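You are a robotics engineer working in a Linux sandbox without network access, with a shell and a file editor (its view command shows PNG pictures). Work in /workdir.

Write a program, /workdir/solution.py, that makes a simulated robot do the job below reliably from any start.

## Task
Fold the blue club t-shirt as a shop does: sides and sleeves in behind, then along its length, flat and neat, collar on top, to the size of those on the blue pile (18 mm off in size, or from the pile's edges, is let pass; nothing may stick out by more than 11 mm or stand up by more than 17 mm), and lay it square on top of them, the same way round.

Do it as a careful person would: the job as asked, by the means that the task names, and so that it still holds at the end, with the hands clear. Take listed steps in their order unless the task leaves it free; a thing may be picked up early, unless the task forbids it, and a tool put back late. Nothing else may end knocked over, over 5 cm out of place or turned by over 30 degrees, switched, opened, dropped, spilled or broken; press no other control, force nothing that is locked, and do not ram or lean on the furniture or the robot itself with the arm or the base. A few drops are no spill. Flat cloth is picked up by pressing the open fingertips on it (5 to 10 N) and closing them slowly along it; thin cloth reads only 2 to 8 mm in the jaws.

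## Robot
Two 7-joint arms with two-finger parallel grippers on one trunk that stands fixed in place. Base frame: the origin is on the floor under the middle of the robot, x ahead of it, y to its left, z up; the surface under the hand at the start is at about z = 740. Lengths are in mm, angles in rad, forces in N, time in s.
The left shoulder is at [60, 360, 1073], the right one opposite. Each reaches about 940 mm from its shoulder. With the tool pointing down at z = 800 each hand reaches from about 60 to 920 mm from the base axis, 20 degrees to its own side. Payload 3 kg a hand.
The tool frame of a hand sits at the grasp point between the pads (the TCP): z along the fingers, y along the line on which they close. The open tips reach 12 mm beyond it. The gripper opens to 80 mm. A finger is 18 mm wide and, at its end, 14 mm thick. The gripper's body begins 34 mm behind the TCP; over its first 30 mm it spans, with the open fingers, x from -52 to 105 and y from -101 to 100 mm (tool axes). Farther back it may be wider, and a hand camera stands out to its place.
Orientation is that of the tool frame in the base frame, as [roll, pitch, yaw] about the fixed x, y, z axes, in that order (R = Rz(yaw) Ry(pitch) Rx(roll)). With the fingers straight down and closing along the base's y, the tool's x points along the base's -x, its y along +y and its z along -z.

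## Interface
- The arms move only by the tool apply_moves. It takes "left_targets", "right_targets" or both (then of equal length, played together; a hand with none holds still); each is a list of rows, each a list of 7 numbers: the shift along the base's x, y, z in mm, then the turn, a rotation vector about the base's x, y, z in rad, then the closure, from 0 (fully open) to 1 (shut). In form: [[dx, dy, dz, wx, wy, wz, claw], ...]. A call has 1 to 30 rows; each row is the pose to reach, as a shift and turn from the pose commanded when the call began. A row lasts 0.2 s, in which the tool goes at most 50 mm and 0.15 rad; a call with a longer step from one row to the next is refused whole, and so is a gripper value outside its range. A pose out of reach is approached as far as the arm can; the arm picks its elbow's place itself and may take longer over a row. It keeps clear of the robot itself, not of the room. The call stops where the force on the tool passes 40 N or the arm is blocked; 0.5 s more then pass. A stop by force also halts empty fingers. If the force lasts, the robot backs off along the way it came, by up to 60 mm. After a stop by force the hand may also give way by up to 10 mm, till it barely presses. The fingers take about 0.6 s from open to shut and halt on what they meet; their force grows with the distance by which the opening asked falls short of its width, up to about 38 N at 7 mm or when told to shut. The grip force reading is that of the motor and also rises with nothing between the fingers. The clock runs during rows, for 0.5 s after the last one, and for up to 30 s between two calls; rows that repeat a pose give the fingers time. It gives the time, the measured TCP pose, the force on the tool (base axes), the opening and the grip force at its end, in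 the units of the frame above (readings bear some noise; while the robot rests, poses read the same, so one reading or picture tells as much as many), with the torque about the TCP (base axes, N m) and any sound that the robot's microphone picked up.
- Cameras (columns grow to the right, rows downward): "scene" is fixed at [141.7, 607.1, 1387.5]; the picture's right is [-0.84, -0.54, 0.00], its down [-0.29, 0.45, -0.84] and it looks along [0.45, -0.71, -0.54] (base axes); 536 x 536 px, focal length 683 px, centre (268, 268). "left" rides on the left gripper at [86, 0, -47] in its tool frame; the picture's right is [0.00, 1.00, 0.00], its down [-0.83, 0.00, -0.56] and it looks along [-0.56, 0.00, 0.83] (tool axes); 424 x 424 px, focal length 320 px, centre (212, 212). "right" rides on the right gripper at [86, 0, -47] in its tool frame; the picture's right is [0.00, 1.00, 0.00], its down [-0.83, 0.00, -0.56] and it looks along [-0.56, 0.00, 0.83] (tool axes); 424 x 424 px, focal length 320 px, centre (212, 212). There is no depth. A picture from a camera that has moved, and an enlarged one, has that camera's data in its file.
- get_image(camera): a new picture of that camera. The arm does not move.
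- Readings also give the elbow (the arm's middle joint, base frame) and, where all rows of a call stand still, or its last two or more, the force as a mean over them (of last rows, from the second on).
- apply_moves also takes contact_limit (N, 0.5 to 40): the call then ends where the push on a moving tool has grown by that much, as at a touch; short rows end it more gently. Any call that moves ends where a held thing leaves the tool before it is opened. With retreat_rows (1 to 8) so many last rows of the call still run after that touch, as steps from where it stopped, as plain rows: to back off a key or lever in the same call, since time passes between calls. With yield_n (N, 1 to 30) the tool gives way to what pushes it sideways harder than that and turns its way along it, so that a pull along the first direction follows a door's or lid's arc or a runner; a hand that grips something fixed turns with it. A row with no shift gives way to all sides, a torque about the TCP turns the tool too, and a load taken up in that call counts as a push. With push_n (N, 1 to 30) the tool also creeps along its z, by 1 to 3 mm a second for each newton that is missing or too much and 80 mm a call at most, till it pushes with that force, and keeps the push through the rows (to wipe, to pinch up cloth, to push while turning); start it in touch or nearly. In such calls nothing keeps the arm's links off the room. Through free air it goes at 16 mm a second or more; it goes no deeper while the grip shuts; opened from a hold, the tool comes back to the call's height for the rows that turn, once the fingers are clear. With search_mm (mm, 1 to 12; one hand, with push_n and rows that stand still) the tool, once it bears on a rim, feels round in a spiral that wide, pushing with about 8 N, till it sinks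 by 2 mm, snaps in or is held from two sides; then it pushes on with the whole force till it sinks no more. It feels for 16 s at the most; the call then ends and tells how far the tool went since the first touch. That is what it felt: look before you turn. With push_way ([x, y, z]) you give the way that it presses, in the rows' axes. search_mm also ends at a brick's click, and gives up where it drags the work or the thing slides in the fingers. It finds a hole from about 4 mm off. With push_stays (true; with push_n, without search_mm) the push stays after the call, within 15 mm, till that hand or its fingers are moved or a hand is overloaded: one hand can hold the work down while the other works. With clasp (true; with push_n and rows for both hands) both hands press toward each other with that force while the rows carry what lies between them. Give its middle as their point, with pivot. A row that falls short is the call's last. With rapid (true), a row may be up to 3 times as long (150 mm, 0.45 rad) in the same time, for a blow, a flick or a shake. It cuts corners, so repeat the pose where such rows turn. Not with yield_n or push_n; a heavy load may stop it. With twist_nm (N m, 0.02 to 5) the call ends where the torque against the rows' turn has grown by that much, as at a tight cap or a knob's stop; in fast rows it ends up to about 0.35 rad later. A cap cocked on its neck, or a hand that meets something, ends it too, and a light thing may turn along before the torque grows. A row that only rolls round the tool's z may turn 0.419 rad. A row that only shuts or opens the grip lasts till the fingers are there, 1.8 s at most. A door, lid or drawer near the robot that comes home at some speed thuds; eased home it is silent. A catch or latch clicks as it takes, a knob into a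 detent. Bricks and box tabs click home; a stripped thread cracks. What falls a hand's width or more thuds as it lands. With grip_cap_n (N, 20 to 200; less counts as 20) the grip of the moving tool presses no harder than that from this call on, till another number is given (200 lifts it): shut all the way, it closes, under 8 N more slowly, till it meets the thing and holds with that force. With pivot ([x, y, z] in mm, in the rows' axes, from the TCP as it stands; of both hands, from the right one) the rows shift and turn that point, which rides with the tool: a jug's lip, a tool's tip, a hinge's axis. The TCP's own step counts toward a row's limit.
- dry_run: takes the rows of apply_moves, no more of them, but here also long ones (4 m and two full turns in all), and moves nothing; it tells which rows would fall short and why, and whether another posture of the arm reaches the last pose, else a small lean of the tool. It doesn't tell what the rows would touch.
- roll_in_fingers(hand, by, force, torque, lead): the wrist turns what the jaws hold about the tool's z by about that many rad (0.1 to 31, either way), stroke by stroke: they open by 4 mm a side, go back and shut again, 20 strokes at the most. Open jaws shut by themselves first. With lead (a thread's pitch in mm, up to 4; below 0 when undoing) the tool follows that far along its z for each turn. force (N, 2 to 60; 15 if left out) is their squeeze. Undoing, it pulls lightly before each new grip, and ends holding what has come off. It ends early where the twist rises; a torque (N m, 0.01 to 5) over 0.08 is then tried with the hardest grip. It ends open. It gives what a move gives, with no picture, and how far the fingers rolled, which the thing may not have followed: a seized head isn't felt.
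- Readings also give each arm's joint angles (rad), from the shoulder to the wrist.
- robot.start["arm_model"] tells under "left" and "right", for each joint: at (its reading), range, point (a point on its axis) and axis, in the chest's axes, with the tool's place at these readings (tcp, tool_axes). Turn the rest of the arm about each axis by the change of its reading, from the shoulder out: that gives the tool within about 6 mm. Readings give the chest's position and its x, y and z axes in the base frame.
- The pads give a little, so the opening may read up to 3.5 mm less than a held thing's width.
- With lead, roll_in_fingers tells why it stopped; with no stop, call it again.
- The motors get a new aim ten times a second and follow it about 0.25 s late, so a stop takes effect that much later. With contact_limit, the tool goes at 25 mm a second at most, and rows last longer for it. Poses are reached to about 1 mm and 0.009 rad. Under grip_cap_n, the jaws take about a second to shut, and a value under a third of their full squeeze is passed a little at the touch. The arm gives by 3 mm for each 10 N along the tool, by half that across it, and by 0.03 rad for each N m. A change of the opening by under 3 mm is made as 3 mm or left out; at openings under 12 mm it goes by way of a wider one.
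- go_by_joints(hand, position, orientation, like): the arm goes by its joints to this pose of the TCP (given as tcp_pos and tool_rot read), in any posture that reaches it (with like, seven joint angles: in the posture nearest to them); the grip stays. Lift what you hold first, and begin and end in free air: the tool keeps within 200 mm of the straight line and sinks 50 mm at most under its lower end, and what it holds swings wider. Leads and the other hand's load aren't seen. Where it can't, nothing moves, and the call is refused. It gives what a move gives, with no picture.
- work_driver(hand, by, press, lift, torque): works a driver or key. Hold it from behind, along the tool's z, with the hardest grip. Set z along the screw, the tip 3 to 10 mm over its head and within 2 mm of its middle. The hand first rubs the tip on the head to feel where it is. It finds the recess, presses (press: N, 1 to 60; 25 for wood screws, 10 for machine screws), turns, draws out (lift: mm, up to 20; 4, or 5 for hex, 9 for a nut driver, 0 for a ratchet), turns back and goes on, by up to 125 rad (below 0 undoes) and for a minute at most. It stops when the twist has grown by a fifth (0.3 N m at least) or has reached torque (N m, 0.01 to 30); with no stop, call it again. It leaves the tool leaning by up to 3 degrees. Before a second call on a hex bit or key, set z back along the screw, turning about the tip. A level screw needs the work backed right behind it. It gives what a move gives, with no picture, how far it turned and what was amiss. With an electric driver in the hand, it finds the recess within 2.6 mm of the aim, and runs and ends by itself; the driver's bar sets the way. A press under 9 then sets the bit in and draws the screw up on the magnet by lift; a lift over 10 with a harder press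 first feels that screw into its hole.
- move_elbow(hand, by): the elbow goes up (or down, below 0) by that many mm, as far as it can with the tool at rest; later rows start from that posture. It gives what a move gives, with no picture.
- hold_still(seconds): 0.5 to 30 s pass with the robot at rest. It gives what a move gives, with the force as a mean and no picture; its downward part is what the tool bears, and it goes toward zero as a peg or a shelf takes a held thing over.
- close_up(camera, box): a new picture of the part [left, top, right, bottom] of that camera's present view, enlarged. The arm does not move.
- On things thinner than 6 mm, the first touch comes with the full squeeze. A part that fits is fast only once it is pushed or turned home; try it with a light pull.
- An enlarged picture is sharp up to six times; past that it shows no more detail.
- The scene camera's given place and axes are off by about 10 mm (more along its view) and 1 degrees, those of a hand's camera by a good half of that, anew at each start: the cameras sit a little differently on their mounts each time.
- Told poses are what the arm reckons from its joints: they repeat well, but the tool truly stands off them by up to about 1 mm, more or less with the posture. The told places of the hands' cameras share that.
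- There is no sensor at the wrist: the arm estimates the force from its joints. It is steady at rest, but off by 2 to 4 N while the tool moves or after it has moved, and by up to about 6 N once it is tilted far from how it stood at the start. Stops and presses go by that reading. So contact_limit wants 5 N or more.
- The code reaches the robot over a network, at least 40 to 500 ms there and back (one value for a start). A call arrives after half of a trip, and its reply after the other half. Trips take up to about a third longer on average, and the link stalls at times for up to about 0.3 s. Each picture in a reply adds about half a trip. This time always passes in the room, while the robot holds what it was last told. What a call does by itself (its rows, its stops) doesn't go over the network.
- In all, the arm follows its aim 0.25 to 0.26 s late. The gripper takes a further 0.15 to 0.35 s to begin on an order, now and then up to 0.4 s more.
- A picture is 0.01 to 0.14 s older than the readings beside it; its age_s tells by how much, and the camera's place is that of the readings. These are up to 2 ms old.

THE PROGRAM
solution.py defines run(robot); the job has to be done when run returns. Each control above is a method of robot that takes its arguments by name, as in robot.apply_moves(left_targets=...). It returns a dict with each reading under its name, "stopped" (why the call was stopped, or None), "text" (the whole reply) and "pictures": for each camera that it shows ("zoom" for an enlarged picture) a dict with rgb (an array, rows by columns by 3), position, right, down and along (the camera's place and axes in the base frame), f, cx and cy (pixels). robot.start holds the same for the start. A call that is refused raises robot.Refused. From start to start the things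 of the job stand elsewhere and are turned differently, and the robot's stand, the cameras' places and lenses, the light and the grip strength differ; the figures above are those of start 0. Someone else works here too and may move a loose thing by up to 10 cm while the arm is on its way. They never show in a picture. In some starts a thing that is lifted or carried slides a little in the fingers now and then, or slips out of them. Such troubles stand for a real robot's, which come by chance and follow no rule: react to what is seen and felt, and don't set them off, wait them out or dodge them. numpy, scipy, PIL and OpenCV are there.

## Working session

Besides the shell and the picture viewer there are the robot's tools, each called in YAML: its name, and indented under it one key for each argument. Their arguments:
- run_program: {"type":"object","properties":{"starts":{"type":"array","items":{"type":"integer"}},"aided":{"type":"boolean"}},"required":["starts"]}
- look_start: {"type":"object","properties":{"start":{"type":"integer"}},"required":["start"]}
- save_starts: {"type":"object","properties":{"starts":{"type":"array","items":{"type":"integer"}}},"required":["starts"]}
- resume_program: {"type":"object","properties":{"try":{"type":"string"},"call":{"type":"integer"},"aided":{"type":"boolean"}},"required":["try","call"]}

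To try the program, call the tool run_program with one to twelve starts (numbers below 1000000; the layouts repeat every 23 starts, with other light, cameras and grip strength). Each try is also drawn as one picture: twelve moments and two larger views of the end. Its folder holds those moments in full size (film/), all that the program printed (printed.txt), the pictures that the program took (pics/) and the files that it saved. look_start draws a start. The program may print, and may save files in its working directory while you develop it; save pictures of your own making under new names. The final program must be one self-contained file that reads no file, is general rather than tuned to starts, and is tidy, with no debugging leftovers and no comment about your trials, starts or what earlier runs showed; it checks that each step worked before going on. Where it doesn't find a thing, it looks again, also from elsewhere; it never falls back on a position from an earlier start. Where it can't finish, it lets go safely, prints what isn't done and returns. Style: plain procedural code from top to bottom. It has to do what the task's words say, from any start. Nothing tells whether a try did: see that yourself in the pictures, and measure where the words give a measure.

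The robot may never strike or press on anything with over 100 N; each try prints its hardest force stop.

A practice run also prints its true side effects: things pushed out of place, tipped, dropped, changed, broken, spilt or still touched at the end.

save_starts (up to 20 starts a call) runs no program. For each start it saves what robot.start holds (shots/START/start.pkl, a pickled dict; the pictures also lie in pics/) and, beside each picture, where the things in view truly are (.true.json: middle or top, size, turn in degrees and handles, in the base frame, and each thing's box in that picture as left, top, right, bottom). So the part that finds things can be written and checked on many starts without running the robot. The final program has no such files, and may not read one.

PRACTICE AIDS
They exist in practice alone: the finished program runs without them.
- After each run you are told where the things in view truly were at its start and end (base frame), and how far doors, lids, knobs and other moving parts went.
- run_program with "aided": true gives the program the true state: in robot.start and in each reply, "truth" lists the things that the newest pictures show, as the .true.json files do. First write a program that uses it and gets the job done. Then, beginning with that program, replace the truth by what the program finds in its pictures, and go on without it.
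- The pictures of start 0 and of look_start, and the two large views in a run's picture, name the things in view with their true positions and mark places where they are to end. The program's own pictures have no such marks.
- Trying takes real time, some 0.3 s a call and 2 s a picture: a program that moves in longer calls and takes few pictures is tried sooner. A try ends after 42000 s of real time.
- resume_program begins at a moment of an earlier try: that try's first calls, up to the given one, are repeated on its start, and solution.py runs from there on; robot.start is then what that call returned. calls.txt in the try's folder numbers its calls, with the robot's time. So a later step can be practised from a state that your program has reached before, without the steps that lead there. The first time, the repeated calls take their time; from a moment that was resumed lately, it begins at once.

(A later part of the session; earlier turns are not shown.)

```bash
cd /workdir/dev; for s in 19 3 21 14 4 5 1 18; do echo "== $s"; grep -v "^\[pile\|^\[start\|^calib\|^{" ../runs/015_start$s/log.txt | sed -E 's/ top .*//; s/ real=[0-9]*//; s/, /,/g' | cut -c1-210; done
```

```text
== 19
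pile [ 590.8 -384.5] 3.7 204.9 234.2 [([593,-384,771],4.0),([604,-377,750],1.0)]
station [ 550. -160.] goal [ 575.3 -299.2]
   !! stopped in row 7 (right hand): the force on the tool changed by as much as was asked; the commanded pose now lies on the row's line,as far along as the tool got [] [[606.0,-505.0,763.0,-86.0,0.0,0.0]]
[down] t=44.5 R[606,-505,770,-86] w80.0/0.2 Fz1.7
   !! stopped in row 5 (right hand): the force on the tool passed its limit at 40 N (the readings are from after the stop); the commanded pose is now the measured one [] [[590.0,-410.0,763.0,-86.0,0.0,0.0]]
[shoved] t=47.4 R[605,-479,769,-86] w80.0/0.0 Fz0.2
pile [ 579.  -321.9] 7.6 204.2 235.6 [([580,-320,771],7.0),([596,-323,750],4.0)]
[down] t=69.0 R[556,-183,757,97] w80.0/0.1 Fz-0.3
[shoved] t=72.6 R[572,-267,760,98] w80.0/0.1 Fz5.1
pile [ 587.1 -379.6] 6.2 203.8 236.3 [([589,-378,771],5.0),([605,-376,750],3.0)]
AIR
air -1 True True [0.806,0.182,-0.654,2.384,0.19,0.623,1.508]
air 1 True True [0.745,0.374,-0.37,2.108,-0.651,1.049,-0.813]
both True
== 3
pile [ 552.  -568.2] 14.4 205.0 233.5 [([555,-565,771],15.0),([565,-552,750],12.0)]
station [ 550. -160.] goal [ 551.5 -478.4]
   !! stopped in row 7 (right hand): the force on the tool changed by as much as was asked; the commanded pose now lies on the row's line,as far along as the tool got [] [[567.0,-690.0,763.0,-76.0,0.0,0.0]]
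[down] t=39.6 R[568,-690,770,-76] w80.0/0.1 Fz-0.4
[shoved] t=43.1 R[565,-590,764,-75] w80.0/0.0 Fz-0.2
pile [ 534.5 -482.1] 21.0 202.6 232.5 [([537,-478,771],20.0),([548,-476,750],18.0)]
[down] t=62.3 R[494,-346,757,111] w80.0/0.1 Fz0.9
   !! stopped in row 5 (right hand): the force on the tool passed its limit at 40 N (the readings are from after the stop); the commanded pose is now the measured one [] [[520.0,-456.0,758.0,111.0,15.0,-39.0]]
[shoved] t=65.5 R[509,-399,760,111] w80.0/0.0 Fz-2.1
   !! stopped in row 3 (right hand): the force on the tool passed its limit at 40 N (the readings are from after the stop); the commanded pose is now the measured one [] [[511.0,-433.0,888.0,111.0,15.0,-39.0]]
pile [ 540.6 -539.2] 18.8 206.4 233.5 [([544,-537,771],20.0),([554,-520,750],17.0)]
AIR
air -1 True True [1.262,0.468,-1.117,2.265,0.625,0.759,1.028]
air 1 True True [1.381,0.405,-1.396,2.574,-0.796,0.447,-1.068]
both True
== 21
pile [ 704.2 -527.3] 3.1 205.3 234.2 [([703,-525,771],5.0),([715,-517,750],2.0)]
station [ 550. -160.] goal [ 685.7 -483.2]
[down] t=39.4 R[732,-648,762,-87] w80.0/0.1 Fz1.4
[shoved] t=42.5 R[714,-593,762,-87] w80.0/0.0 Fz1.3
pile [ 694.5 -481.9] 3.7 203.6 234.6 [([694,-479,771],4.0),([708,-477,750],6.0)]
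[down] t=68.5 R[676,-341,758,94] w80.0/0.1 Fz2.3
[shoved] t=71.9 R[688,-409,760,94] w79.8/0.0 Fz8.8
pile [ 694. -525.] -2.6 203.7 234.7 [([694,-521,771],-2.0),([704,-524,750],-1.0)]
AIR
air -1 True True [1.497,0.651,-1.351,2.327,0.883,0.874,1.051]
air 1 True True [0.925,0.812,-0.946,1.874,-0.138,0.792,-1.384]
both True
== 14
pile [ 674.3 -449.5] -10.5 203.6 233.6 [([679,-449,771],-11.0),([689,-453,750],-13.0)]
station [ 594.2 -160. ] goal [ 664.7 -414.8]
[down] t=38.9 R[681,-574,764,-100] w80.0/0.0 Fz0.1
[shoved] t=42.1 R[673,-529,762,-100] w80.0/0.1 Fz1.3
pile [ 671.6 -413.3] -8.7 202.1 232.4 [([676,-412,771],-10.0),([686,-423,750],-10.0)]
[down] t=63.4 R[679,-272,758,81] w80.0/0.0 Fz1.0
[shoved] t=67.0 R[679,-332,760,81] w80.0/0.1 Fz3.2
pile [ 667.9 -445. ] -12.4 202.1 232.2 [([672,-444,771],-13.0),([682,-455,750],-14.0)]
AIR
air -1 True True [0.88,0.236,-0.728,2.339,0.258,0.642,1.71]
air 1 True True [0.517,0.686,-0.351,1.613,-0.475,1.222,-0.937]
   !! None ['left hand out of reach,approached as far as the arm can: row 16 (row 16: the arm is stretched; short by 22.0 mm and 0.035 rad)'] [[751.0,-84.0,1070.0,-101.0,-3.0,-17.0],[713.0,-287.0,1070.0,79.0,3.
   !! None ['left hand out of reach,approached as far as the arm can: row 1 (row 1: the arm is stretched; short by 21.0 mm and 0.052 rad)'] [[751.0,-84.0,1070.0,-101.0,-3.0,-17.0],[713.0,-287.0,1070.0,79.0,3.0,
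   !! None ['left hand out of reach,approached as far as the arm can: row 1 (row 1: the arm is stretched; short by 36.0 mm and 0.017 rad)'] [[499.0,-99.0,830.0,-101.0,-3.0,-17.0],[483.0,-183.0,830.0,79.0,3.0,17
both False
== 4
pile [ 522.5 -416. ] 3.9 201.7 230.8 [([525,-415,771],5.0),([537,-408,750],2.0)]
station [ 550. -160.] goal [ 525.8 -385.3]
[down] t=37.0 R[520,-537,762,-86] w80.1/0.0 Fz-1.8
[shoved] t=40.0 R[522,-495,764,-86] w80.1/0.0 Fz-0.1
pile [ 518.4 -382.2] 9.4 200.7 231.5 [([521,-380,771],9.0),([534,-378,750],6.0)]
[down] t=59.5 R[498,-244,758,100] w80.1/0.0 Fz-2.1
[shoved] t=62.8 R[506,-301,759,99] w80.1/0.0 Fz0.7
pile [ 518.9 -414.3] 7.6 200.4 231.6 [([522,-412,771],7.0),([536,-410,750],5.0)]
AIR
air -1 True True [0.054,0.145,0.086,2.386,-0.014,0.613,1.653]
air 1 True True [0.045,0.19,0.339,2.354,-0.871,1.091,-0.646]
both True
== 5
pile [ 654.5 -334.1] -3.1 203.9 232.3 [([655,-333,771],-3.0),([664,-333,750],-6.0)]
station [ 581. -160.] goal [ 620.7 -254. ]
[down] t=37.7 R[678,-457,762,-93] w79.9/0.1 Fz1.5
[shoved] t=40.9 R[644,-366,763,-93] w79.9/0.2 Fz1.1
pile [ 638. -252.] -0.6 201.7 232.6 [([640,-250,771],-1.0),([652,-253,750],0.0)]
[down] t=60.1 R[627,-111,758,89] w79.9/0.0 Fz3.2
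[shoved] t=63.7 R[644,-217,761,89] w79.9/0.1 Fz10.2
pile [ 645.5 -331.9] -6.4 202.8 233.1 [([647,-329,771],-7.0),([656,-336,750],-6.0)]
AIR
air -1 True True [0.81,0.232,-0.663,2.327,0.241,0.646,1.59]
air 1 True True [0.674,0.646,-0.295,1.658,-0.496,1.255,-0.86]
   !! None ['left hand out of reach,approached as far as the arm can: row 2 (row 2: the arm is stretched; short by 14.0 mm and 0.0 rad)'] [[479.0,-111.0,830.0,-93.0,-1.0,-17.0],[474.0,-197.0,830.0,87.0,1.0,17.0
both False
== 1
pile [ 716.3 -398.8] 23.5 205.9 234.7 [([717,-397,771],25.0),([725,-388,750],22.0)]
station [ 550. -160.] goal [ 696.3 -370.2]
[down] t=39.3 R[777,-505,763,-67] w80.0/0.1 Fz0.1
[shoved] t=42.1 R[752,-468,763,-67] w80.0/0.0 Fz0.1
pile [ 695.8 -370.2] 25.6 204.0 233.5 [([698,-367,771],26.0),([708,-364,750],23.0)]
[down] t=59.9 R[624,-247,758,116] w80.0/0.0 Fz3.2
[shoved] t=63.0 R[656,-296,760,115] w80.0/0.2 Fz8.7
pile [ 711.1 -397.9] 23.0 203.8 234.0 [([712,-394,771],23.0),([724,-390,750],21.0)]
AIR
air -1 True True [1.274,0.593,-1.154,2.185,0.754,0.843,0.796]
air 1 True True [1.154,0.667,-0.942,2.07,-0.358,0.614,-1.347]
both True
== 18
pile [ 562.8 -547.7] -11.9 203.8 232.6 [([564,-547,771],-12.0),([573,-550,750],-14.0)]
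station [ 550. -160.] goal [ 559.7 -454.7]
[down] t=38.0 R[552,-670,764,-102] w80.0/0.0 Fz2.3
[shoved] t=41.4 R[551,-566,763,-102] w80.0/0.0 Fz1.6
pile [ 565.4 -454. ] -8.5 202.6 232.8 [([567,-452,771],-9.0),([578,-465,750],-9.0)]
[down] t=61.1 R[579,-314,758,81] w80.0/0.1 Fz1.2
[shoved] t=64.9 R[573,-430,762,81] w80.0/0.1 Fz9.2
pile [ 557.  -543.8] -12.6 202.9 232.7 [([558,-543,771],-13.0),([568,-553,750],-13.0)]
AIR
air -1 True True [1.225,0.131,-1.049,2.499,0.208,0.586,1.782]
air 1 True True [0.728,0.422,-0.679,2.142,-0.545,0.953,-0.911]
   !! None ['left hand out of reach,approached as far as the arm can: row 2 (row 2: the arm is stretched; short by 11.0 mm and 0.0 rad)'] [[456.0,-96.0,830.0,-102.0,-4.0,-17.0],[438.0,-180.0,830.0,78.0,4.0,17.0
both False
```

```bash
cd /workdir; ls; ls dev runs; wc -l dev/*.py; cat dev/main.py
```

```text
__pycache__
dev
pics
runs
shots
solution.py
start0
dev:
c1.py
c2.py
c3.py
c4.py
calt.py
e1.py
e2.py
e3.py
e4.py
e5.py
fake.py
hmap.py
hooks.py
lib.py
main.py
main_c3.py
main_c4.py
mk.py
mk.sh
ortho.py
p1.py
sheet.py
tv.py
vis.py

runs:
002_start1
004_start0
005_start29
005_start52
005_start6
005_start75
007_start121
007_start144
007_start167
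007_start190
007_start213
007_start236
007_start259
007_start29
007_start52
007_start6
007_start75
007_start98
008_start6
009_start75
010_start0
010_start1
010_start12
010_start18
010_start19
010_start21
010_start3
010_start5
010_start7
010_start9
011_start0
011_start1
011_start12
011_start14
011_start18
011_start19
011_start22
011_start3
011_start4
011_start5
011_start7
011_start9
012_start0
013_start0
013_start1
013_start12
013_start14
013_start18
013_start19
013_start22
013_start3
013_start4
013_start5
013_start7
013_start9
014_start0
014_start1
014_start12
014_start14
014_start18
014_start19
014_start22
014_start3
014_start4
014_start5
014_start7
014_start9
015_start1
015_start14
015_start18
015_start19
015_start21
015_start3
015_start4
015_start5
    17 dev/c1.py
    13 dev/c2.py
    15 dev/c3.py
    15 dev/c4.py
    36 dev/calt.py
    28 dev/e1.py
    15 dev/e2.py
    77 dev/e3.py
    73 dev/e4.py
    37 dev/e5.py
    61 dev/fake.py
    36 dev/hmap.py
    66 dev/hooks.py
   102 dev/lib.py
   556 dev/main.py
   506 dev/main_c3.py
   537 dev/main_c4.py
    11 dev/mk.py
    26 dev/ortho.py
    31 dev/p1.py
    34 dev/sheet.py
    26 dev/tv.py
   153 dev/vis.py
  2471 total
"""Fold a spread t-shirt as a shop does and lay it on the pile.

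A hand's pose is seven numbers: x, y, z, the yaw of the jaws in degrees, the way the fingers lean
(a level vector, in degrees) and the closure. u runs from the hem to the collar, v to the left of u.
"""
import cv2
import numpy as np
from scipy.optimize import least_squares
from scipy.spatial.transform import Rotation as Rot

TABLE = 740.0
TOUCH = TABLE + 15          # height of the TCP when the tips press on one layer of cloth
PILE_TOP = TABLE + 41
STATION_Y = -160.0
SHOULDER = {'left': np.array([60.0, 360.0]), 'right': np.array([60.0, -360.0])}
SIDE = {'left': 1, 'right': -1}
DOWN = Rot.from_matrix(np.diag([-1.0, 1.0, -1.0]))
CAMERA_AT = np.array([86.0, 0.0, -47.0])
CAMERA_TILT = 34.0

POSE = {}
READING = {}
MOUNT_ERROR = {'left': np.zeros(6), 'right': np.zeros(6)}
GRIP_CAPS = [34, 36]


class Trouble(Exception):
    """A step did not work and could not be made good."""


# ---------------------------------------------------------------- geometry

def axes(yaw):
    """Unit vectors along a heading (degrees) and to the left of it."""
    a = np.radians(yaw)
    return np.array([np.cos(a), np.sin(a)]), np.array([-np.sin(a), np.cos(a)])


def heading(direction):
    return float(np.degrees(np.arctan2(direction[1], direction[0])))


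def spot(origin, yaw, along, across):
    u, v = axes(yaw)
    return origin + along * u + across * v


def leaning(lean):
    return Rot.from_rotvec(np.radians([lean[1], -lean[0], 0.0]))


def rotation(pose):
    return leaning(pose[4:6]) * Rot.from_euler('z', pose[3], degrees=True) * DOWN


# ---------------------------------------------------------------- moving

def take_readings(reply):
    READING.update(reply)
    for hand, side in SIDE.items():
        turn = Rot.from_euler('xyz', reply[hand + '_tool_rot'])
        fingers = turn.apply([0, 0, 1])
        lean = fingers[:2] * np.degrees(np.arccos(np.clip(-fingers[2], -1, 1))) / max(np.hypot(*fingers[:2]), 1e-9)
        yaw = heading((leaning(lean).inv() * turn).apply([-1, 0, 0]))
        yaw = (yaw + 65 * side + 180) % 360 - 180 - 65 * side
        closure = POSE[hand][6] if hand in POSE else 1 - reply[hand + '_gripper_width'] / 80
        POSE[hand] = np.array([*reply[hand + '_tcp_pos'], yaw, *lean, closure])


def pose(hand, xy=None, z=None, yaw=None, lean=None, opening=None):
    """The hand's present pose with some parts of it changed."""
    new = POSE[hand].copy()
    for part, value in ((slice(0, 2), xy), (2, z), (3, yaw), (slice(4, 6), lean)):
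        if value is not None:
            new[part] = value
    if opening is not None:
        new[6] = 1 - opening / 80
    return new


def move(robot, ways, step=48.0, **options):
    """Play a list of poses for each hand together; tell whether the last ones were reached."""
    hands = list(ways)
    marks = np.array([[POSE[hand], *ways[hand]] for hand in hands]).swapaxes(0, 1)
    rows = []
    for a, b in zip(marks, marks[1:]):
        turn = np.abs(b - a)[:, 3] + np.linalg.norm((b - a)[:, 4:6], axis=1)
        count = int(max(np.linalg.norm((b - a)[:, :3], axis=1).max() / step, turn.max() / 8)) + 1
        rows += [a + (b - a) * k / count for k in range(1, count + 1)]
    before = marks[0]
    for first in range(0, len(rows), 30):
        part = rows[first:first + 30]
        targets = {hand + '_targets': [[*(row[i, :3] - before[i, :3]).tolist(),
                                        *(rotation(row[i]) * rotation(before[i]).inv()).as_rotvec().tolist(),
                                        float(np.clip(row[i, 6], 0, 1))] for row in part]
                   for i, hand in enumerate(hands)}
        before = part[-1]
        for i, hand in enumerate(hands):
            POSE[hand][6] = before[i, 6]
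        try:
            reply = robot.apply_moves(**targets, **options)
        except robot.Refused as why:  #DEV
            log('REFUSED', why)  #DEV
            take_readings(robot.hold_still(seconds=0.5))  #DEV
            return False  #DEV
        except robot.Refused:
            take_readings(robot.hold_still(seconds=0.5))
            return False
        take_readings(reply)
        if reply['stopped'] or 'out of reach' in reply['text']: log('   !!', reply['stopped'], [l for l in reply['text'].split('\n') if 'reach' in l], np.round(before[:, :6]).tolist())  #DEV
        if reply['stopped'] or any(np.linalg.norm(POSE[hand][:3] - before[i, :3]) > 15 for i, hand in enumerate(hands)):
            return False
    return True


def travel(robot, ways):
    """Move through free air; where the straight way is barred, go by the joints."""
    for _ in range(2):
        if move(robot, ways):
            return True
        ways = {hand: way[-1:] for hand, way in ways.items()}
        for hand, (goal,) in ways.items():
            above = goal[:3] + [0, 0, max(0.0, TABLE + 200 - goal[2])]
            try:
                move(robot, {hand: [pose(hand, z=max(POSE[hand][2], TABLE + 200))]})
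                take_readings(robot.go_by_joints(hand=hand, position=above.tolist(),
                                                 orientation=rotation(goal).as_euler('xyz').tolist()))
            except robot.Refused:
                take_readings(robot.hold_still(seconds=0.5))
    return False


def parked(hand):
    return pose(hand, (380, 560 * SIDE[hand]), TABLE + 320, lean=(0, 0), opening=80)


def other(hand):
    return 'left' if hand == 'right' else 'right'


# ---------------------------------------------------------------- seeing

def picture(robot, hand):
    pic = dict(robot.get_image(camera=hand)['pictures'][hand], hand=hand)
    pic['blue'] = blueness(pic['rgb'])
    return pic


def look_down(robot, hand, xy, height, yaw=None, tilt=CAMERA_TILT):
    """Take a picture with a hand's camera at some height over a place, the other hand out of the way."""
    yaw = -180 * SIDE[hand] if yaw is None else yaw
    goal = pose(hand, yaw=yaw, lean=-tilt * axes(yaw)[0], opening=80)
    goal[:3] = [*xy, TABLE + height] - rotation(goal).apply(CAMERA_AT)
    travel(robot, {hand: [goal], other(hand): [parked(other(hand))]})
    return picture(robot, hand)


def blueness(rgb):
    """About 1 on the blue cloth and 0 on all that is grey, white or warm in colour."""
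    rgb = cv2.GaussianBlur(rgb.astype(np.float32), (0, 0), 0.6) + 10
    tint = np.log(rgb[..., 2] / rgb[..., 0])
    blue = tint[tint > 0.25]
    level = np.median(blue) if blue.size > 500 else 0.55
    return np.clip(1 + (tint - level) / 0.7, 0, 1).astype(np.float32)


def in_sight(pic, margin):
    """1 where a picture shows the room, 0 near its rim and behind the open fingers."""
    h, w = pic['rgb'].shape[:2]
    seen = np.zeros((h, w), np.float32)
    seen[1:-1, 1:-1] = 1
    seen[int(0.73 * h):, :int(0.24 * w)] = 0
    seen[int(0.73 * h):, int(0.76 * w):] = 0
    return cv2.erode(seen, np.ones((2 * margin + 1,) * 2))


def grid(centre, half, step):
    steps = np.arange(-half, half + step, step)
    return np.dstack(np.meshgrid(centre[0] + steps, centre[1] + steps, indexing='ij'))


def sample(pic, image, xy, z):
    """The values that an image has at the points xy of the level plane z."""
    error = MOUNT_ERROR[pic['hand']]
    told = np.column_stack([pic['right'], pic['down'], pic['along']])
    place, frame = pic['position'] + told @ error[3:], told @ Rot.from_rotvec(error[:3]).as_matrix()
    p = (np.dstack([xy, np.full(xy.shape[:2], z)]) - place) @ frame
    px = (p[..., :2] / np.maximum(p[..., 2:], 1.0) * pic['f'] + [pic['cx'] - 0.5, pic['cy'] - 0.5]).astype(np.float32)
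    return cv2.remap(image, px[..., 0], px[..., 1], cv2.INTER_LINEAR)


def patch(pic, xy, z, near, area=(15000, 1e6)):
    """Filled mask, over the points xy, of the blue patch of some size that lies nearest to a place."""
    step = xy[1, 0, 0] - xy[0, 0, 0]
    mask = (sample(pic, pic['blue'], xy, z) > 0.5).astype(np.uint8)
    found = [c for c in cv2.findContours(mask, cv2.RETR_EXTERNAL, cv2.CHAIN_APPROX_NONE)[0]
             if area[0] < cv2.contourArea(c) * step ** 2 < area[1]]
    mask[:] = 0
    if found:
        at = tuple(map(float, (near - xy[0, 0])[::-1] / step))
        cv2.drawContours(mask, [max(found, key=lambda c: cv2.pointPolygonTest(c, at, True))], -1, 1, -1)
    return mask


def outline(pic, near, z, area):
    """Points round the blue thing nearest to a place (None if there is none), and whether all of it shows."""
    xy = grid(near, 520, 1)
    mask = patch(pic, xy, z, near, area)
    if not mask.any():
        return None, False
    blur = int(round(1.5 * (pic['position'][2] - z) / pic['f']))
    mask = cv2.dilate(mask, cv2.getStructuringElement(cv2.MORPH_ELLIPSE, (2 * blur + 1,) * 2))
    rim = mask > cv2.erode(mask, np.ones((3, 3)))
    return xy[rim], bool(sample(pic, in_sight(pic, 1), xy, z)[rim].min() > 0.5)


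def middle_of(points):
    return (points.min(0) + points.max(0)) / 2


def survey(robot, hand, near, z, height, area, what):
    """Outline of a blue thing, seen whole from straight above; looks round about where it isn't found."""
    around = [(0, 0), (0, -150), (0, 150), (-120, 0), (120, 0)]
    at = np.array(near, float)
    for _ in range(7):
        pic = look_down(robot, hand, at - (0.1 * height, 0), height)
        points, whole = outline(pic, at, z, area)
        keep(pic, what)  #DEV
        if points is None:
            around = around[1:] + around[:1]
            at = np.array(near, float) + around[0]
        elif whole and np.linalg.norm(middle_of(points) - at) < 0.15 * height:
            return points
        else:
            height += 0 if whole else 20
            at = middle_of(points)
    raise Trouble(f'the {what} was not found')


def calibrate(robot, hand, centre):
    """Find the mounting error of a hand's camera that makes three views of the spread shirt agree."""
    side = SIDE[hand]
    y = side * max(side * centre[1], 30)
    pics = [look_down(robot, hand, (430, y + 60 * side), 520, 0, 28),
            look_down(robot, hand, (centre[0], y + 120 * side), 390, -90 * side, 25),
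            look_down(robot, hand, (centre[0] - 60, y), 580)]
    xy = grid(centre, 330, 3)
    images = [cv2.GaussianBlur(p['blue'], (0, 0), 2.8 * p['f'] / (p['position'][2] - TABLE)) for p in pics]
    shirt = cv2.dilate(patch(pics[-1], xy, TABLE, centre), np.ones((13, 13))) > 0
    seen = [shirt & (sample(p, in_sight(p, 10), xy, TABLE) > 0.99) for p in pics]
    scale = np.array([0.01] * 3 + [6.0] * 3)
    trust = np.array([1.5, 1.5, 8.0, 1.5, 1.5, 1.0])

    def misfit(x):
        MOUNT_ERROR[hand] = x * scale
        views = [sample(p, image, xy, TABLE + 2) for p, image in zip(pics, images)]
        return np.concatenate([(views[i] - views[j])[seen[i] & seen[j]] for i in range(3) for j in range(i)] + [trust * x])

    def slopes(x):
        return np.column_stack([(misfit(x + d) - misfit(x - d)) / 0.2 for d in 0.1 * np.eye(6)])

    fit = least_squares(misfit, np.zeros(6), slopes, max_nfev=15).x
    log('calibrate', hand, np.round(fit, 2))  #DEV
    MOUNT_ERROR[hand] = fit * scale
    return np.abs(fit).max() < 4.5


def profile(points, origin, yaw, stations):
    """How far an outline reaches along a heading at each of some offsets to the left of the origin."""
    u, v = axes(yaw)
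    along, across = (points - origin) @ u, (points - origin) @ v
    return np.array([along[np.abs(across - s) < 1.5].max(initial=-1e3) for s in stations])


def edge(points, origin, yaw, start, end):
    """Distance from the origin and outward heading of the straight edge that lies toward a heading."""
    stations = np.arange(start, end, 4.0)
    reach = profile(points, origin, yaw, stations)
    i, j = np.triu_indices(len(stations), len(stations) // 3)
    slope = np.median((reach[j] - reach[i]) / (stations[j] - stations[i]))
    return np.median(reach - slope * stations), yaw - np.degrees(np.arctan(slope))


def spread_pose(points):
    """Middle of the hem, heading, width at the hem and length of the spread shirt."""
    hem = points.mean(0)
    stations = np.arange(-300, 300, 10.0)
    yaw = min(np.arange(-90, 90, 2.0), key=lambda a: np.minimum(
        np.abs(profile(points, hem, a + 90, stations) - profile(points, hem, a - 90, -stations)), 40).sum())
    for _ in range(2):
        hem = spot(hem, yaw, -edge(points, hem, yaw + 180, -140, 140)[0], 0)
        left, left_yaw = edge(points, hem, yaw + 90, -240, -20)
        right, right_yaw = edge(points, hem, yaw - 90, 20, 240)
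        hem = spot(hem, yaw, 0, (left - right) / 2)
        yaw = (left_yaw + right_yaw) / 2
    return hem, yaw, left + right, ((points - hem) @ axes(yaw)[0]).max()


def box_pose(points, yaw):
    """Middle, heading, width and length of a folded piece whose heading is roughly known."""
    middle = middle_of(points)
    for _ in range(3):
        along = (points - middle) @ axes(yaw)[0]
        middle = spot(middle, yaw, (along.max() + along.min()) / 2, 0)
        span = 0.35 * np.ptp(along)
        left, left_yaw = edge(points, middle, yaw + 90, -span, span)
        right, right_yaw = edge(points, middle, yaw - 90, -span, span)
        middle = spot(middle, yaw, 0, (left - right) / 2)
        yaw = (left_yaw + right_yaw) / 2
    return middle, yaw, left + right, np.ptp(along)


# ---------------------------------------------------------------- handling cloth

def lean_for(hand, xy, yaw):
    """A lean along the fingers' width that brings a far place within reach."""
    out = xy - SHOULDER[hand]
    way = axes(yaw)[0]
    way = way * np.sign(way @ out)
    return way * np.clip(0.35 * (np.linalg.norm(out) - 775), 0, 18)


def pinch(robot, places, yaws, opening, force, floor=TOUCH, leans=None):
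    """Press the open tips on the cloth at some places and close them."""
    above = {hand: pose(hand, xy, floor + 110, yaws[hand], leans[hand] if leans else lean_for(hand, xy, yaws[hand]), opening)
             for hand, xy in places.items()}
    if len(places) == 2:
        apart = places['left'] - places['right']
        apart *= max(0.0, 110 / np.linalg.norm(apart) - 0.5)
        ways = {hand: [goal + np.r_[SIDE[hand] * apart, np.zeros(5)], goal] for hand, goal in above.items()}
    else:
        ways = {hand: [goal] for hand, goal in above.items()}
    if not travel(robot, ways):
        raise Trouble('the hands could not reach the shirt')
    move(robot, {hand: [pose(hand, xy, floor + 20)] for hand, xy in places.items()})
    move(robot, {hand: [pose(hand, xy, floor + 2)] for hand, xy in places.items()}, step=10, contact_limit=6)
    move(robot, {hand: [pose(hand)] * 3 + [pose(hand, opening=0)] for hand in places}, push_n=force, push_way=[0, 0, -1])
    show('pinched')  #DEV
    for _ in range(2):
        if all(READING[hand + '_gripper_force'] > 18 for hand in places):
            break
        GRIP_CAPS.reverse()
        move(robot, {hand: [pose(hand)] for hand in places}, grip_cap_n=GRIP_CAPS[0])
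        show('fixed')  #DEV


def carry(robot, ways, step=25):
    """Move held cloth through lists of (place, height)."""
    return move(robot, {hand: [pose(hand, xy, z) for xy, z in way] for hand, way in ways.items()}, step=step)


def release(robot, hands, opening=22):
    move(robot, {hand: [pose(hand, opening=opening), pose(hand, z=POSE[hand][2] + 3, opening=opening)] for hand in hands})
    move(robot, {hand: [pose(hand, z=POSE[hand][2] + 40), pose(hand, z=POSE[hand][2] + 110)] for hand in hands}, step=36)
    show('released')  #DEV


def fold_side(robot, line, goal, side):
    """Lift the shirt by a fold line, let the side hang, and lay the line down at the goal with the side behind."""
    yaw = heading(line['left'] - line['right'])
    u, v = axes(yaw)
    out = side * v
    inward = np.clip(215 - min((goal[hand] - line[hand]) @ out for hand in line), 20, 175)
    turn = heading(goal['left'] - goal['right']) - yaw
    pinch(robot, line, {'left': yaw - 180, 'right': yaw}, 30, 7)
    up, down = {}, {}
    for hand, xy in line.items():
        taut = 2 * SIDE[hand] * u
        top, end, end_yaw = xy + taut - inward * out, goal[hand] + taut, POSE[hand][3] + turn
        lean = lean_for(hand, end, end_yaw)
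        up[hand] = [pose(hand, xy + taut - 0.1 * inward * out, TOUCH + 28), pose(hand, top, TOUCH + 190)]
        down[hand] = [pose(hand, top + 165 * out, TOUCH + 14), pose(hand, end, TOUCH + 6, end_yaw, lean)]
    move(robot, up, step=30)
    show('top')  #DEV
    move(robot, down, step=25)
    show('laid')  #DEV
    release(robot, line)


def take_by_crease(robot, crease, yaw, floor):
    """Pinch body and both folded-in sides on a line across the shirt, the hands back to back."""
    v = axes(yaw)[1]
    places = {hand: spot(crease, yaw, 0, side * V['s'] / 2) for hand, side in SIDE.items()}
    for attempt in range(3):
        pinch(robot, places, {hand: yaw - 90 * side for hand, side in SIDE.items()}, V['lopen'] + 8 * attempt, V['lforce'], floor,
              {hand: -side * V['lam'] * v for hand, side in SIDE.items()})
        if all(READING[hand + '_gripper_width'] > 4.9 for hand in SIDE):
            return
        release(robot, places, V['lopen'])
    raise Trouble('the folded sides could not be pinched')


def back_to_back(xy, z, yaw, tilt=0.0):
    """Poses of both hands that hold the crease at a place."""
    u, v = axes(yaw)
    return {hand: pose(hand, xy + side * (V['s'] + V['stretch']) / 2 * v, z, yaw - 90 * side, tilt * u - side * V['lam'] * v)
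            for hand, side in SIDE.items()}


def move_both(robot, poses, step):
    return move(robot, {hand: [both[hand] for both in poses] for hand in SIDE}, step)


def lay_on_pile(robot, crease, crease_yaw, drop, spine, yaw, floor=TOUCH):
    """Lift the shirt by the crease till both halves hang, and lay them on the pile toward the robot."""
    top = TOUCH + 41
    touch = spot(spine, yaw, drop + V['slide'] + 10, 0)
    ahead = spot(crease, crease_yaw, 0 if floor == TOUCH else drop, 0)
    move_both(robot, [back_to_back(crease, floor + 35, crease_yaw), back_to_back((crease + ahead * 0.6) / 1.6, floor + 0.75 * drop, crease_yaw),
                      back_to_back(ahead, top + drop + 45, crease_yaw), back_to_back(touch, top + drop + 45, yaw)], V['speed'])
    if V['wait']:
        take_readings(robot.hold_still(seconds=V['wait']))
    show('hang'); side_view(robot, 'hang')  #DEV
    way = [back_to_back(touch, top + drop + 15, yaw)]
    for angle in (10, 30, 50, 70):
        a = np.radians(angle)
        way.append(back_to_back(spot(touch, yaw, -drop * np.sin(a) - V['slide'] * angle / 90, 0), top + V['bow'] * drop * np.cos(a) + 8, yaw))
    move_both(robot, way + [back_to_back(spine, top + 16, yaw)], 25)
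    show('laid')  #DEV
    release(robot, SIDE, 30)


def press_edges(robot, middle, yaw, stations, z):
    """Press both side edges flat at some places along them."""
    ways = {hand: [] for hand in SIDE}
    for along in stations:
        for hand, side in SIDE.items():
            xy = spot(middle, yaw, along, side * V['pv'])
            ways[hand] += [pose(hand, xy, z + h, yaw - 90 * side, (0, 0), V['popen']) for h in (45, 12, 0, 0, 45)]
    move(robot, {hand: [way[0] + [0, 0, 40, 0, 0, 0, 0], *way, way[-1] + [0, 0, 60, 0, 0, 0, 0]] for hand, way in ways.items()}, step=30)


# ---------------------------------------------------------------- moving the pile

def shove(robot, pile, goal):
    """Slide the pile to a goal with the open fingers of the right hand against a side of its lower shirt.

    From the left the hand leans back, so that it keeps clear of a shirt on top.
    """
    middle, yaw, wide, _ = pile
    u, v = axes(yaw)
    shift = goal - middle
    side = -np.sign(shift @ v)
    lean, tips, z = (42, 15, TABLE + 18) if side > 0 else (0, 9, TABLE + 23)
    contact = spot(middle, yaw, -0.3 * wide * (shift @ u) / abs(shift @ v), side * (wide / 2 + tips))
    clear = side * (25 if side > 0 else 10) * v

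    def at(xy, height):
        return pose('right', xy, height, yaw + 90 * side, -lean * v, 80)

    if not travel(robot, {'right': [at(contact + clear, z + 130)], 'left': [parked('left')]}):
        raise Trouble('the hand could not reach the pile')
    move(robot, {'right': [at(contact + clear, z + 60)]})
    move(robot, {'right': [at(contact + clear, z)]}, step=10, contact_limit=8)
    show('down')  #DEV
    move(robot, {'right': [at(contact, z)]}, step=8)
    move(robot, {'right': [at(contact + k * shift, z) for k in (0.02, 0.06, 0.94, 0.98, 1)]}, step=20)
    show('shoved')  #DEV
    move(robot, {'right': [at(contact + shift + side * 25 * v, height) for height in (z, z + 130)]}, step=30)


def station_for(pile):
    """A place within reach of both hands to which one push brings the pile."""
    middle, yaw = pile[:2]
    way = axes(np.clip(heading(np.array([550.0, STATION_Y]) - middle), yaw + 70, yaw + 116))[0]
    return middle + way * (STATION_Y - middle[1]) / way[1]


# ---------------------------------------------------------------- the job

SHIRT_AREA = (75000, 300000)
FOLDED_AREA = (25000, 90000)


def do_job(robot):
    shirt = middle_of(survey(robot, 'left', (540, 30), TABLE + 2, 600, SHIRT_AREA, 'shirt'))
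    calibrate(robot, 'right', shirt)
    pile = find_pile(robot, (620, -450), 0)
    calibrate(robot, 'left', shirt)
    hem, yaw, spread, length = spread_pose(survey(robot, 'left', shirt, TABLE + 2, 600, SHIRT_AREA, 'shirt'))
    log('spread', hem, yaw, spread, length)  #DEV
    show('flat')  #DEV

    width = V['W']
    marks = {'left': (length - 47, width / 2 - 2), 'right': (14, width / 2)}
    line = {hand: spot(hem, yaw, *mark) for hand, mark in marks.items()}
    strip_yaw = 7.0
    goal_hem = np.array([np.clip(hem[0], 280, 310), 110.0])
    while True:
        goal = {hand: spot(goal_hem, strip_yaw, *mark) for hand, mark in marks.items()}
        if all(d[1] > max(40, 1.2 * abs(d[0])) for d in (goal[hand] - line[hand] for hand in line)):
            break
        goal_hem[1] += 5
    log('goal', goal_hem)  #DEV
    fold_side(robot, line, goal, 1)

    points = survey(robot, 'left', spot(goal_hem, strip_yaw, length / 2, -80), TABLE + 6, 560, SHIRT_AREA, 'shirt')
    yaw = edge(points, goal_hem, strip_yaw + 90, -length + 60, -10)[1] - 90
    hem = spot(goal_hem, yaw, -edge(points, goal_hem, yaw + 180, -90, 90)[0], 0)
    hem = spot(hem, yaw, 0, edge(points, hem, yaw + 90, -length + 60, -10)[0] - width / 2)
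    log('half', hem, yaw, *edge(points, hem, yaw - 90, 20, 240), profile(points, hem, yaw + 90, -np.arange(10, 460, 40)).round())  #DEV
    line = {'left': spot(hem, yaw, length - 47, -width / 2 + 2), 'right': spot(hem, yaw, 14, -width / 2 + 2)}
    fold_side(robot, line, {hand: spot(xy, yaw, 0, -3) for hand, xy in line.items()}, -1)

    home = find_pile(robot, pile[0], pile[1])
    shove(robot, home, station_for(home))
    pile = find_pile(robot, station_for(home), home[1])

    points = survey(robot, 'left', spot(hem, yaw, length / 2, 0), TABLE + 8, 540, SHIRT_AREA, 'shirt')
    middle, yaw, wide, long = box_pose(points, yaw)
    report('strip', points, middle, yaw, wide, long)  #DEV
    log('CHECKPOINT strip', READING['time']); pickle.dump((middle, yaw, wide, long, pile, home, MOUNT_ERROR), open('strip.pk', 'wb'))  #DEV
    from_strip(robot, middle, yaw, long, pile, home)


def find_pile(robot, near, yaw):
    pile = box_pose(survey(robot, 'right', near, PILE_TOP - 9, 450, FOLDED_AREA, 'pile'), yaw)
    show('pile'); log('pile', *pile, piles())  #DEV
    return pile


def look_placed(robot, pile, name):  #DEV
    points = survey(robot, 'right', pile[0], PILE_TOP + 12, 400, FOLDED_AREA, name)  #DEV
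    report(name, points, *box_pose(points, pile[1]))  #DEV
    log('pile now', piles())  #DEV
    stereo(robot, 'right', pile[0], pile[1], 41, 's' + name)  #DEV


def from_strip(robot, middle, yaw, long, pile, home):
    crease = spot(middle, yaw, V['cr'], 0)
    take_by_crease(robot, crease, yaw, TOUCH)
    spine = spot(*pile[:2], -V['sp'], 0)
    lay_on_pile(robot, crease, yaw, long / 2 - V['short'], spine, pile[1])
    v = axes(pile[1])[1]
    move(robot, {hand: [pose(hand, POSE[hand][:2] + side * 60 * v)] for hand, side in SIDE.items()})
    look_placed(robot, pile, 'placed')  #DEV
    if V['again']:  #DEV
        crease = spot(spine, pile[1], V['again'], 0)  #DEV
        take_by_crease(robot, crease, pile[1], TOUCH + 43)  #DEV
        lay_on_pile(robot, crease, pile[1], long / 2 - V['short'], spine, pile[1], TOUCH + 41)  #DEV
        move(robot, {hand: [pose(hand, POSE[hand][:2] + side * 60 * v)] for hand, side in SIDE.items()})  #DEV
        look_placed(robot, pile, 'again')  #DEV
    travel(robot, {hand: [pose(hand, spot(*pile[:2], -90, side * 130), PILE_TOP + 130, pile[1] - 90 * side, (0, 0), V['popen'])] for hand, side in SIDE.items()})
    press_edges(robot, pile[0], pile[1], V['pst'], PILE_TOP + 12 + V['patz'])
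    show('pressed')  #DEV
    shove(robot, pile, home[0])
    look_placed(robot, home, 'home')  #DEV


def run(robot):
    take_readings(robot.start)
    dev_start(robot)  #DEV
    try:
        do_job(robot)
    except Trouble as why:
        print('Not done:', why)
```

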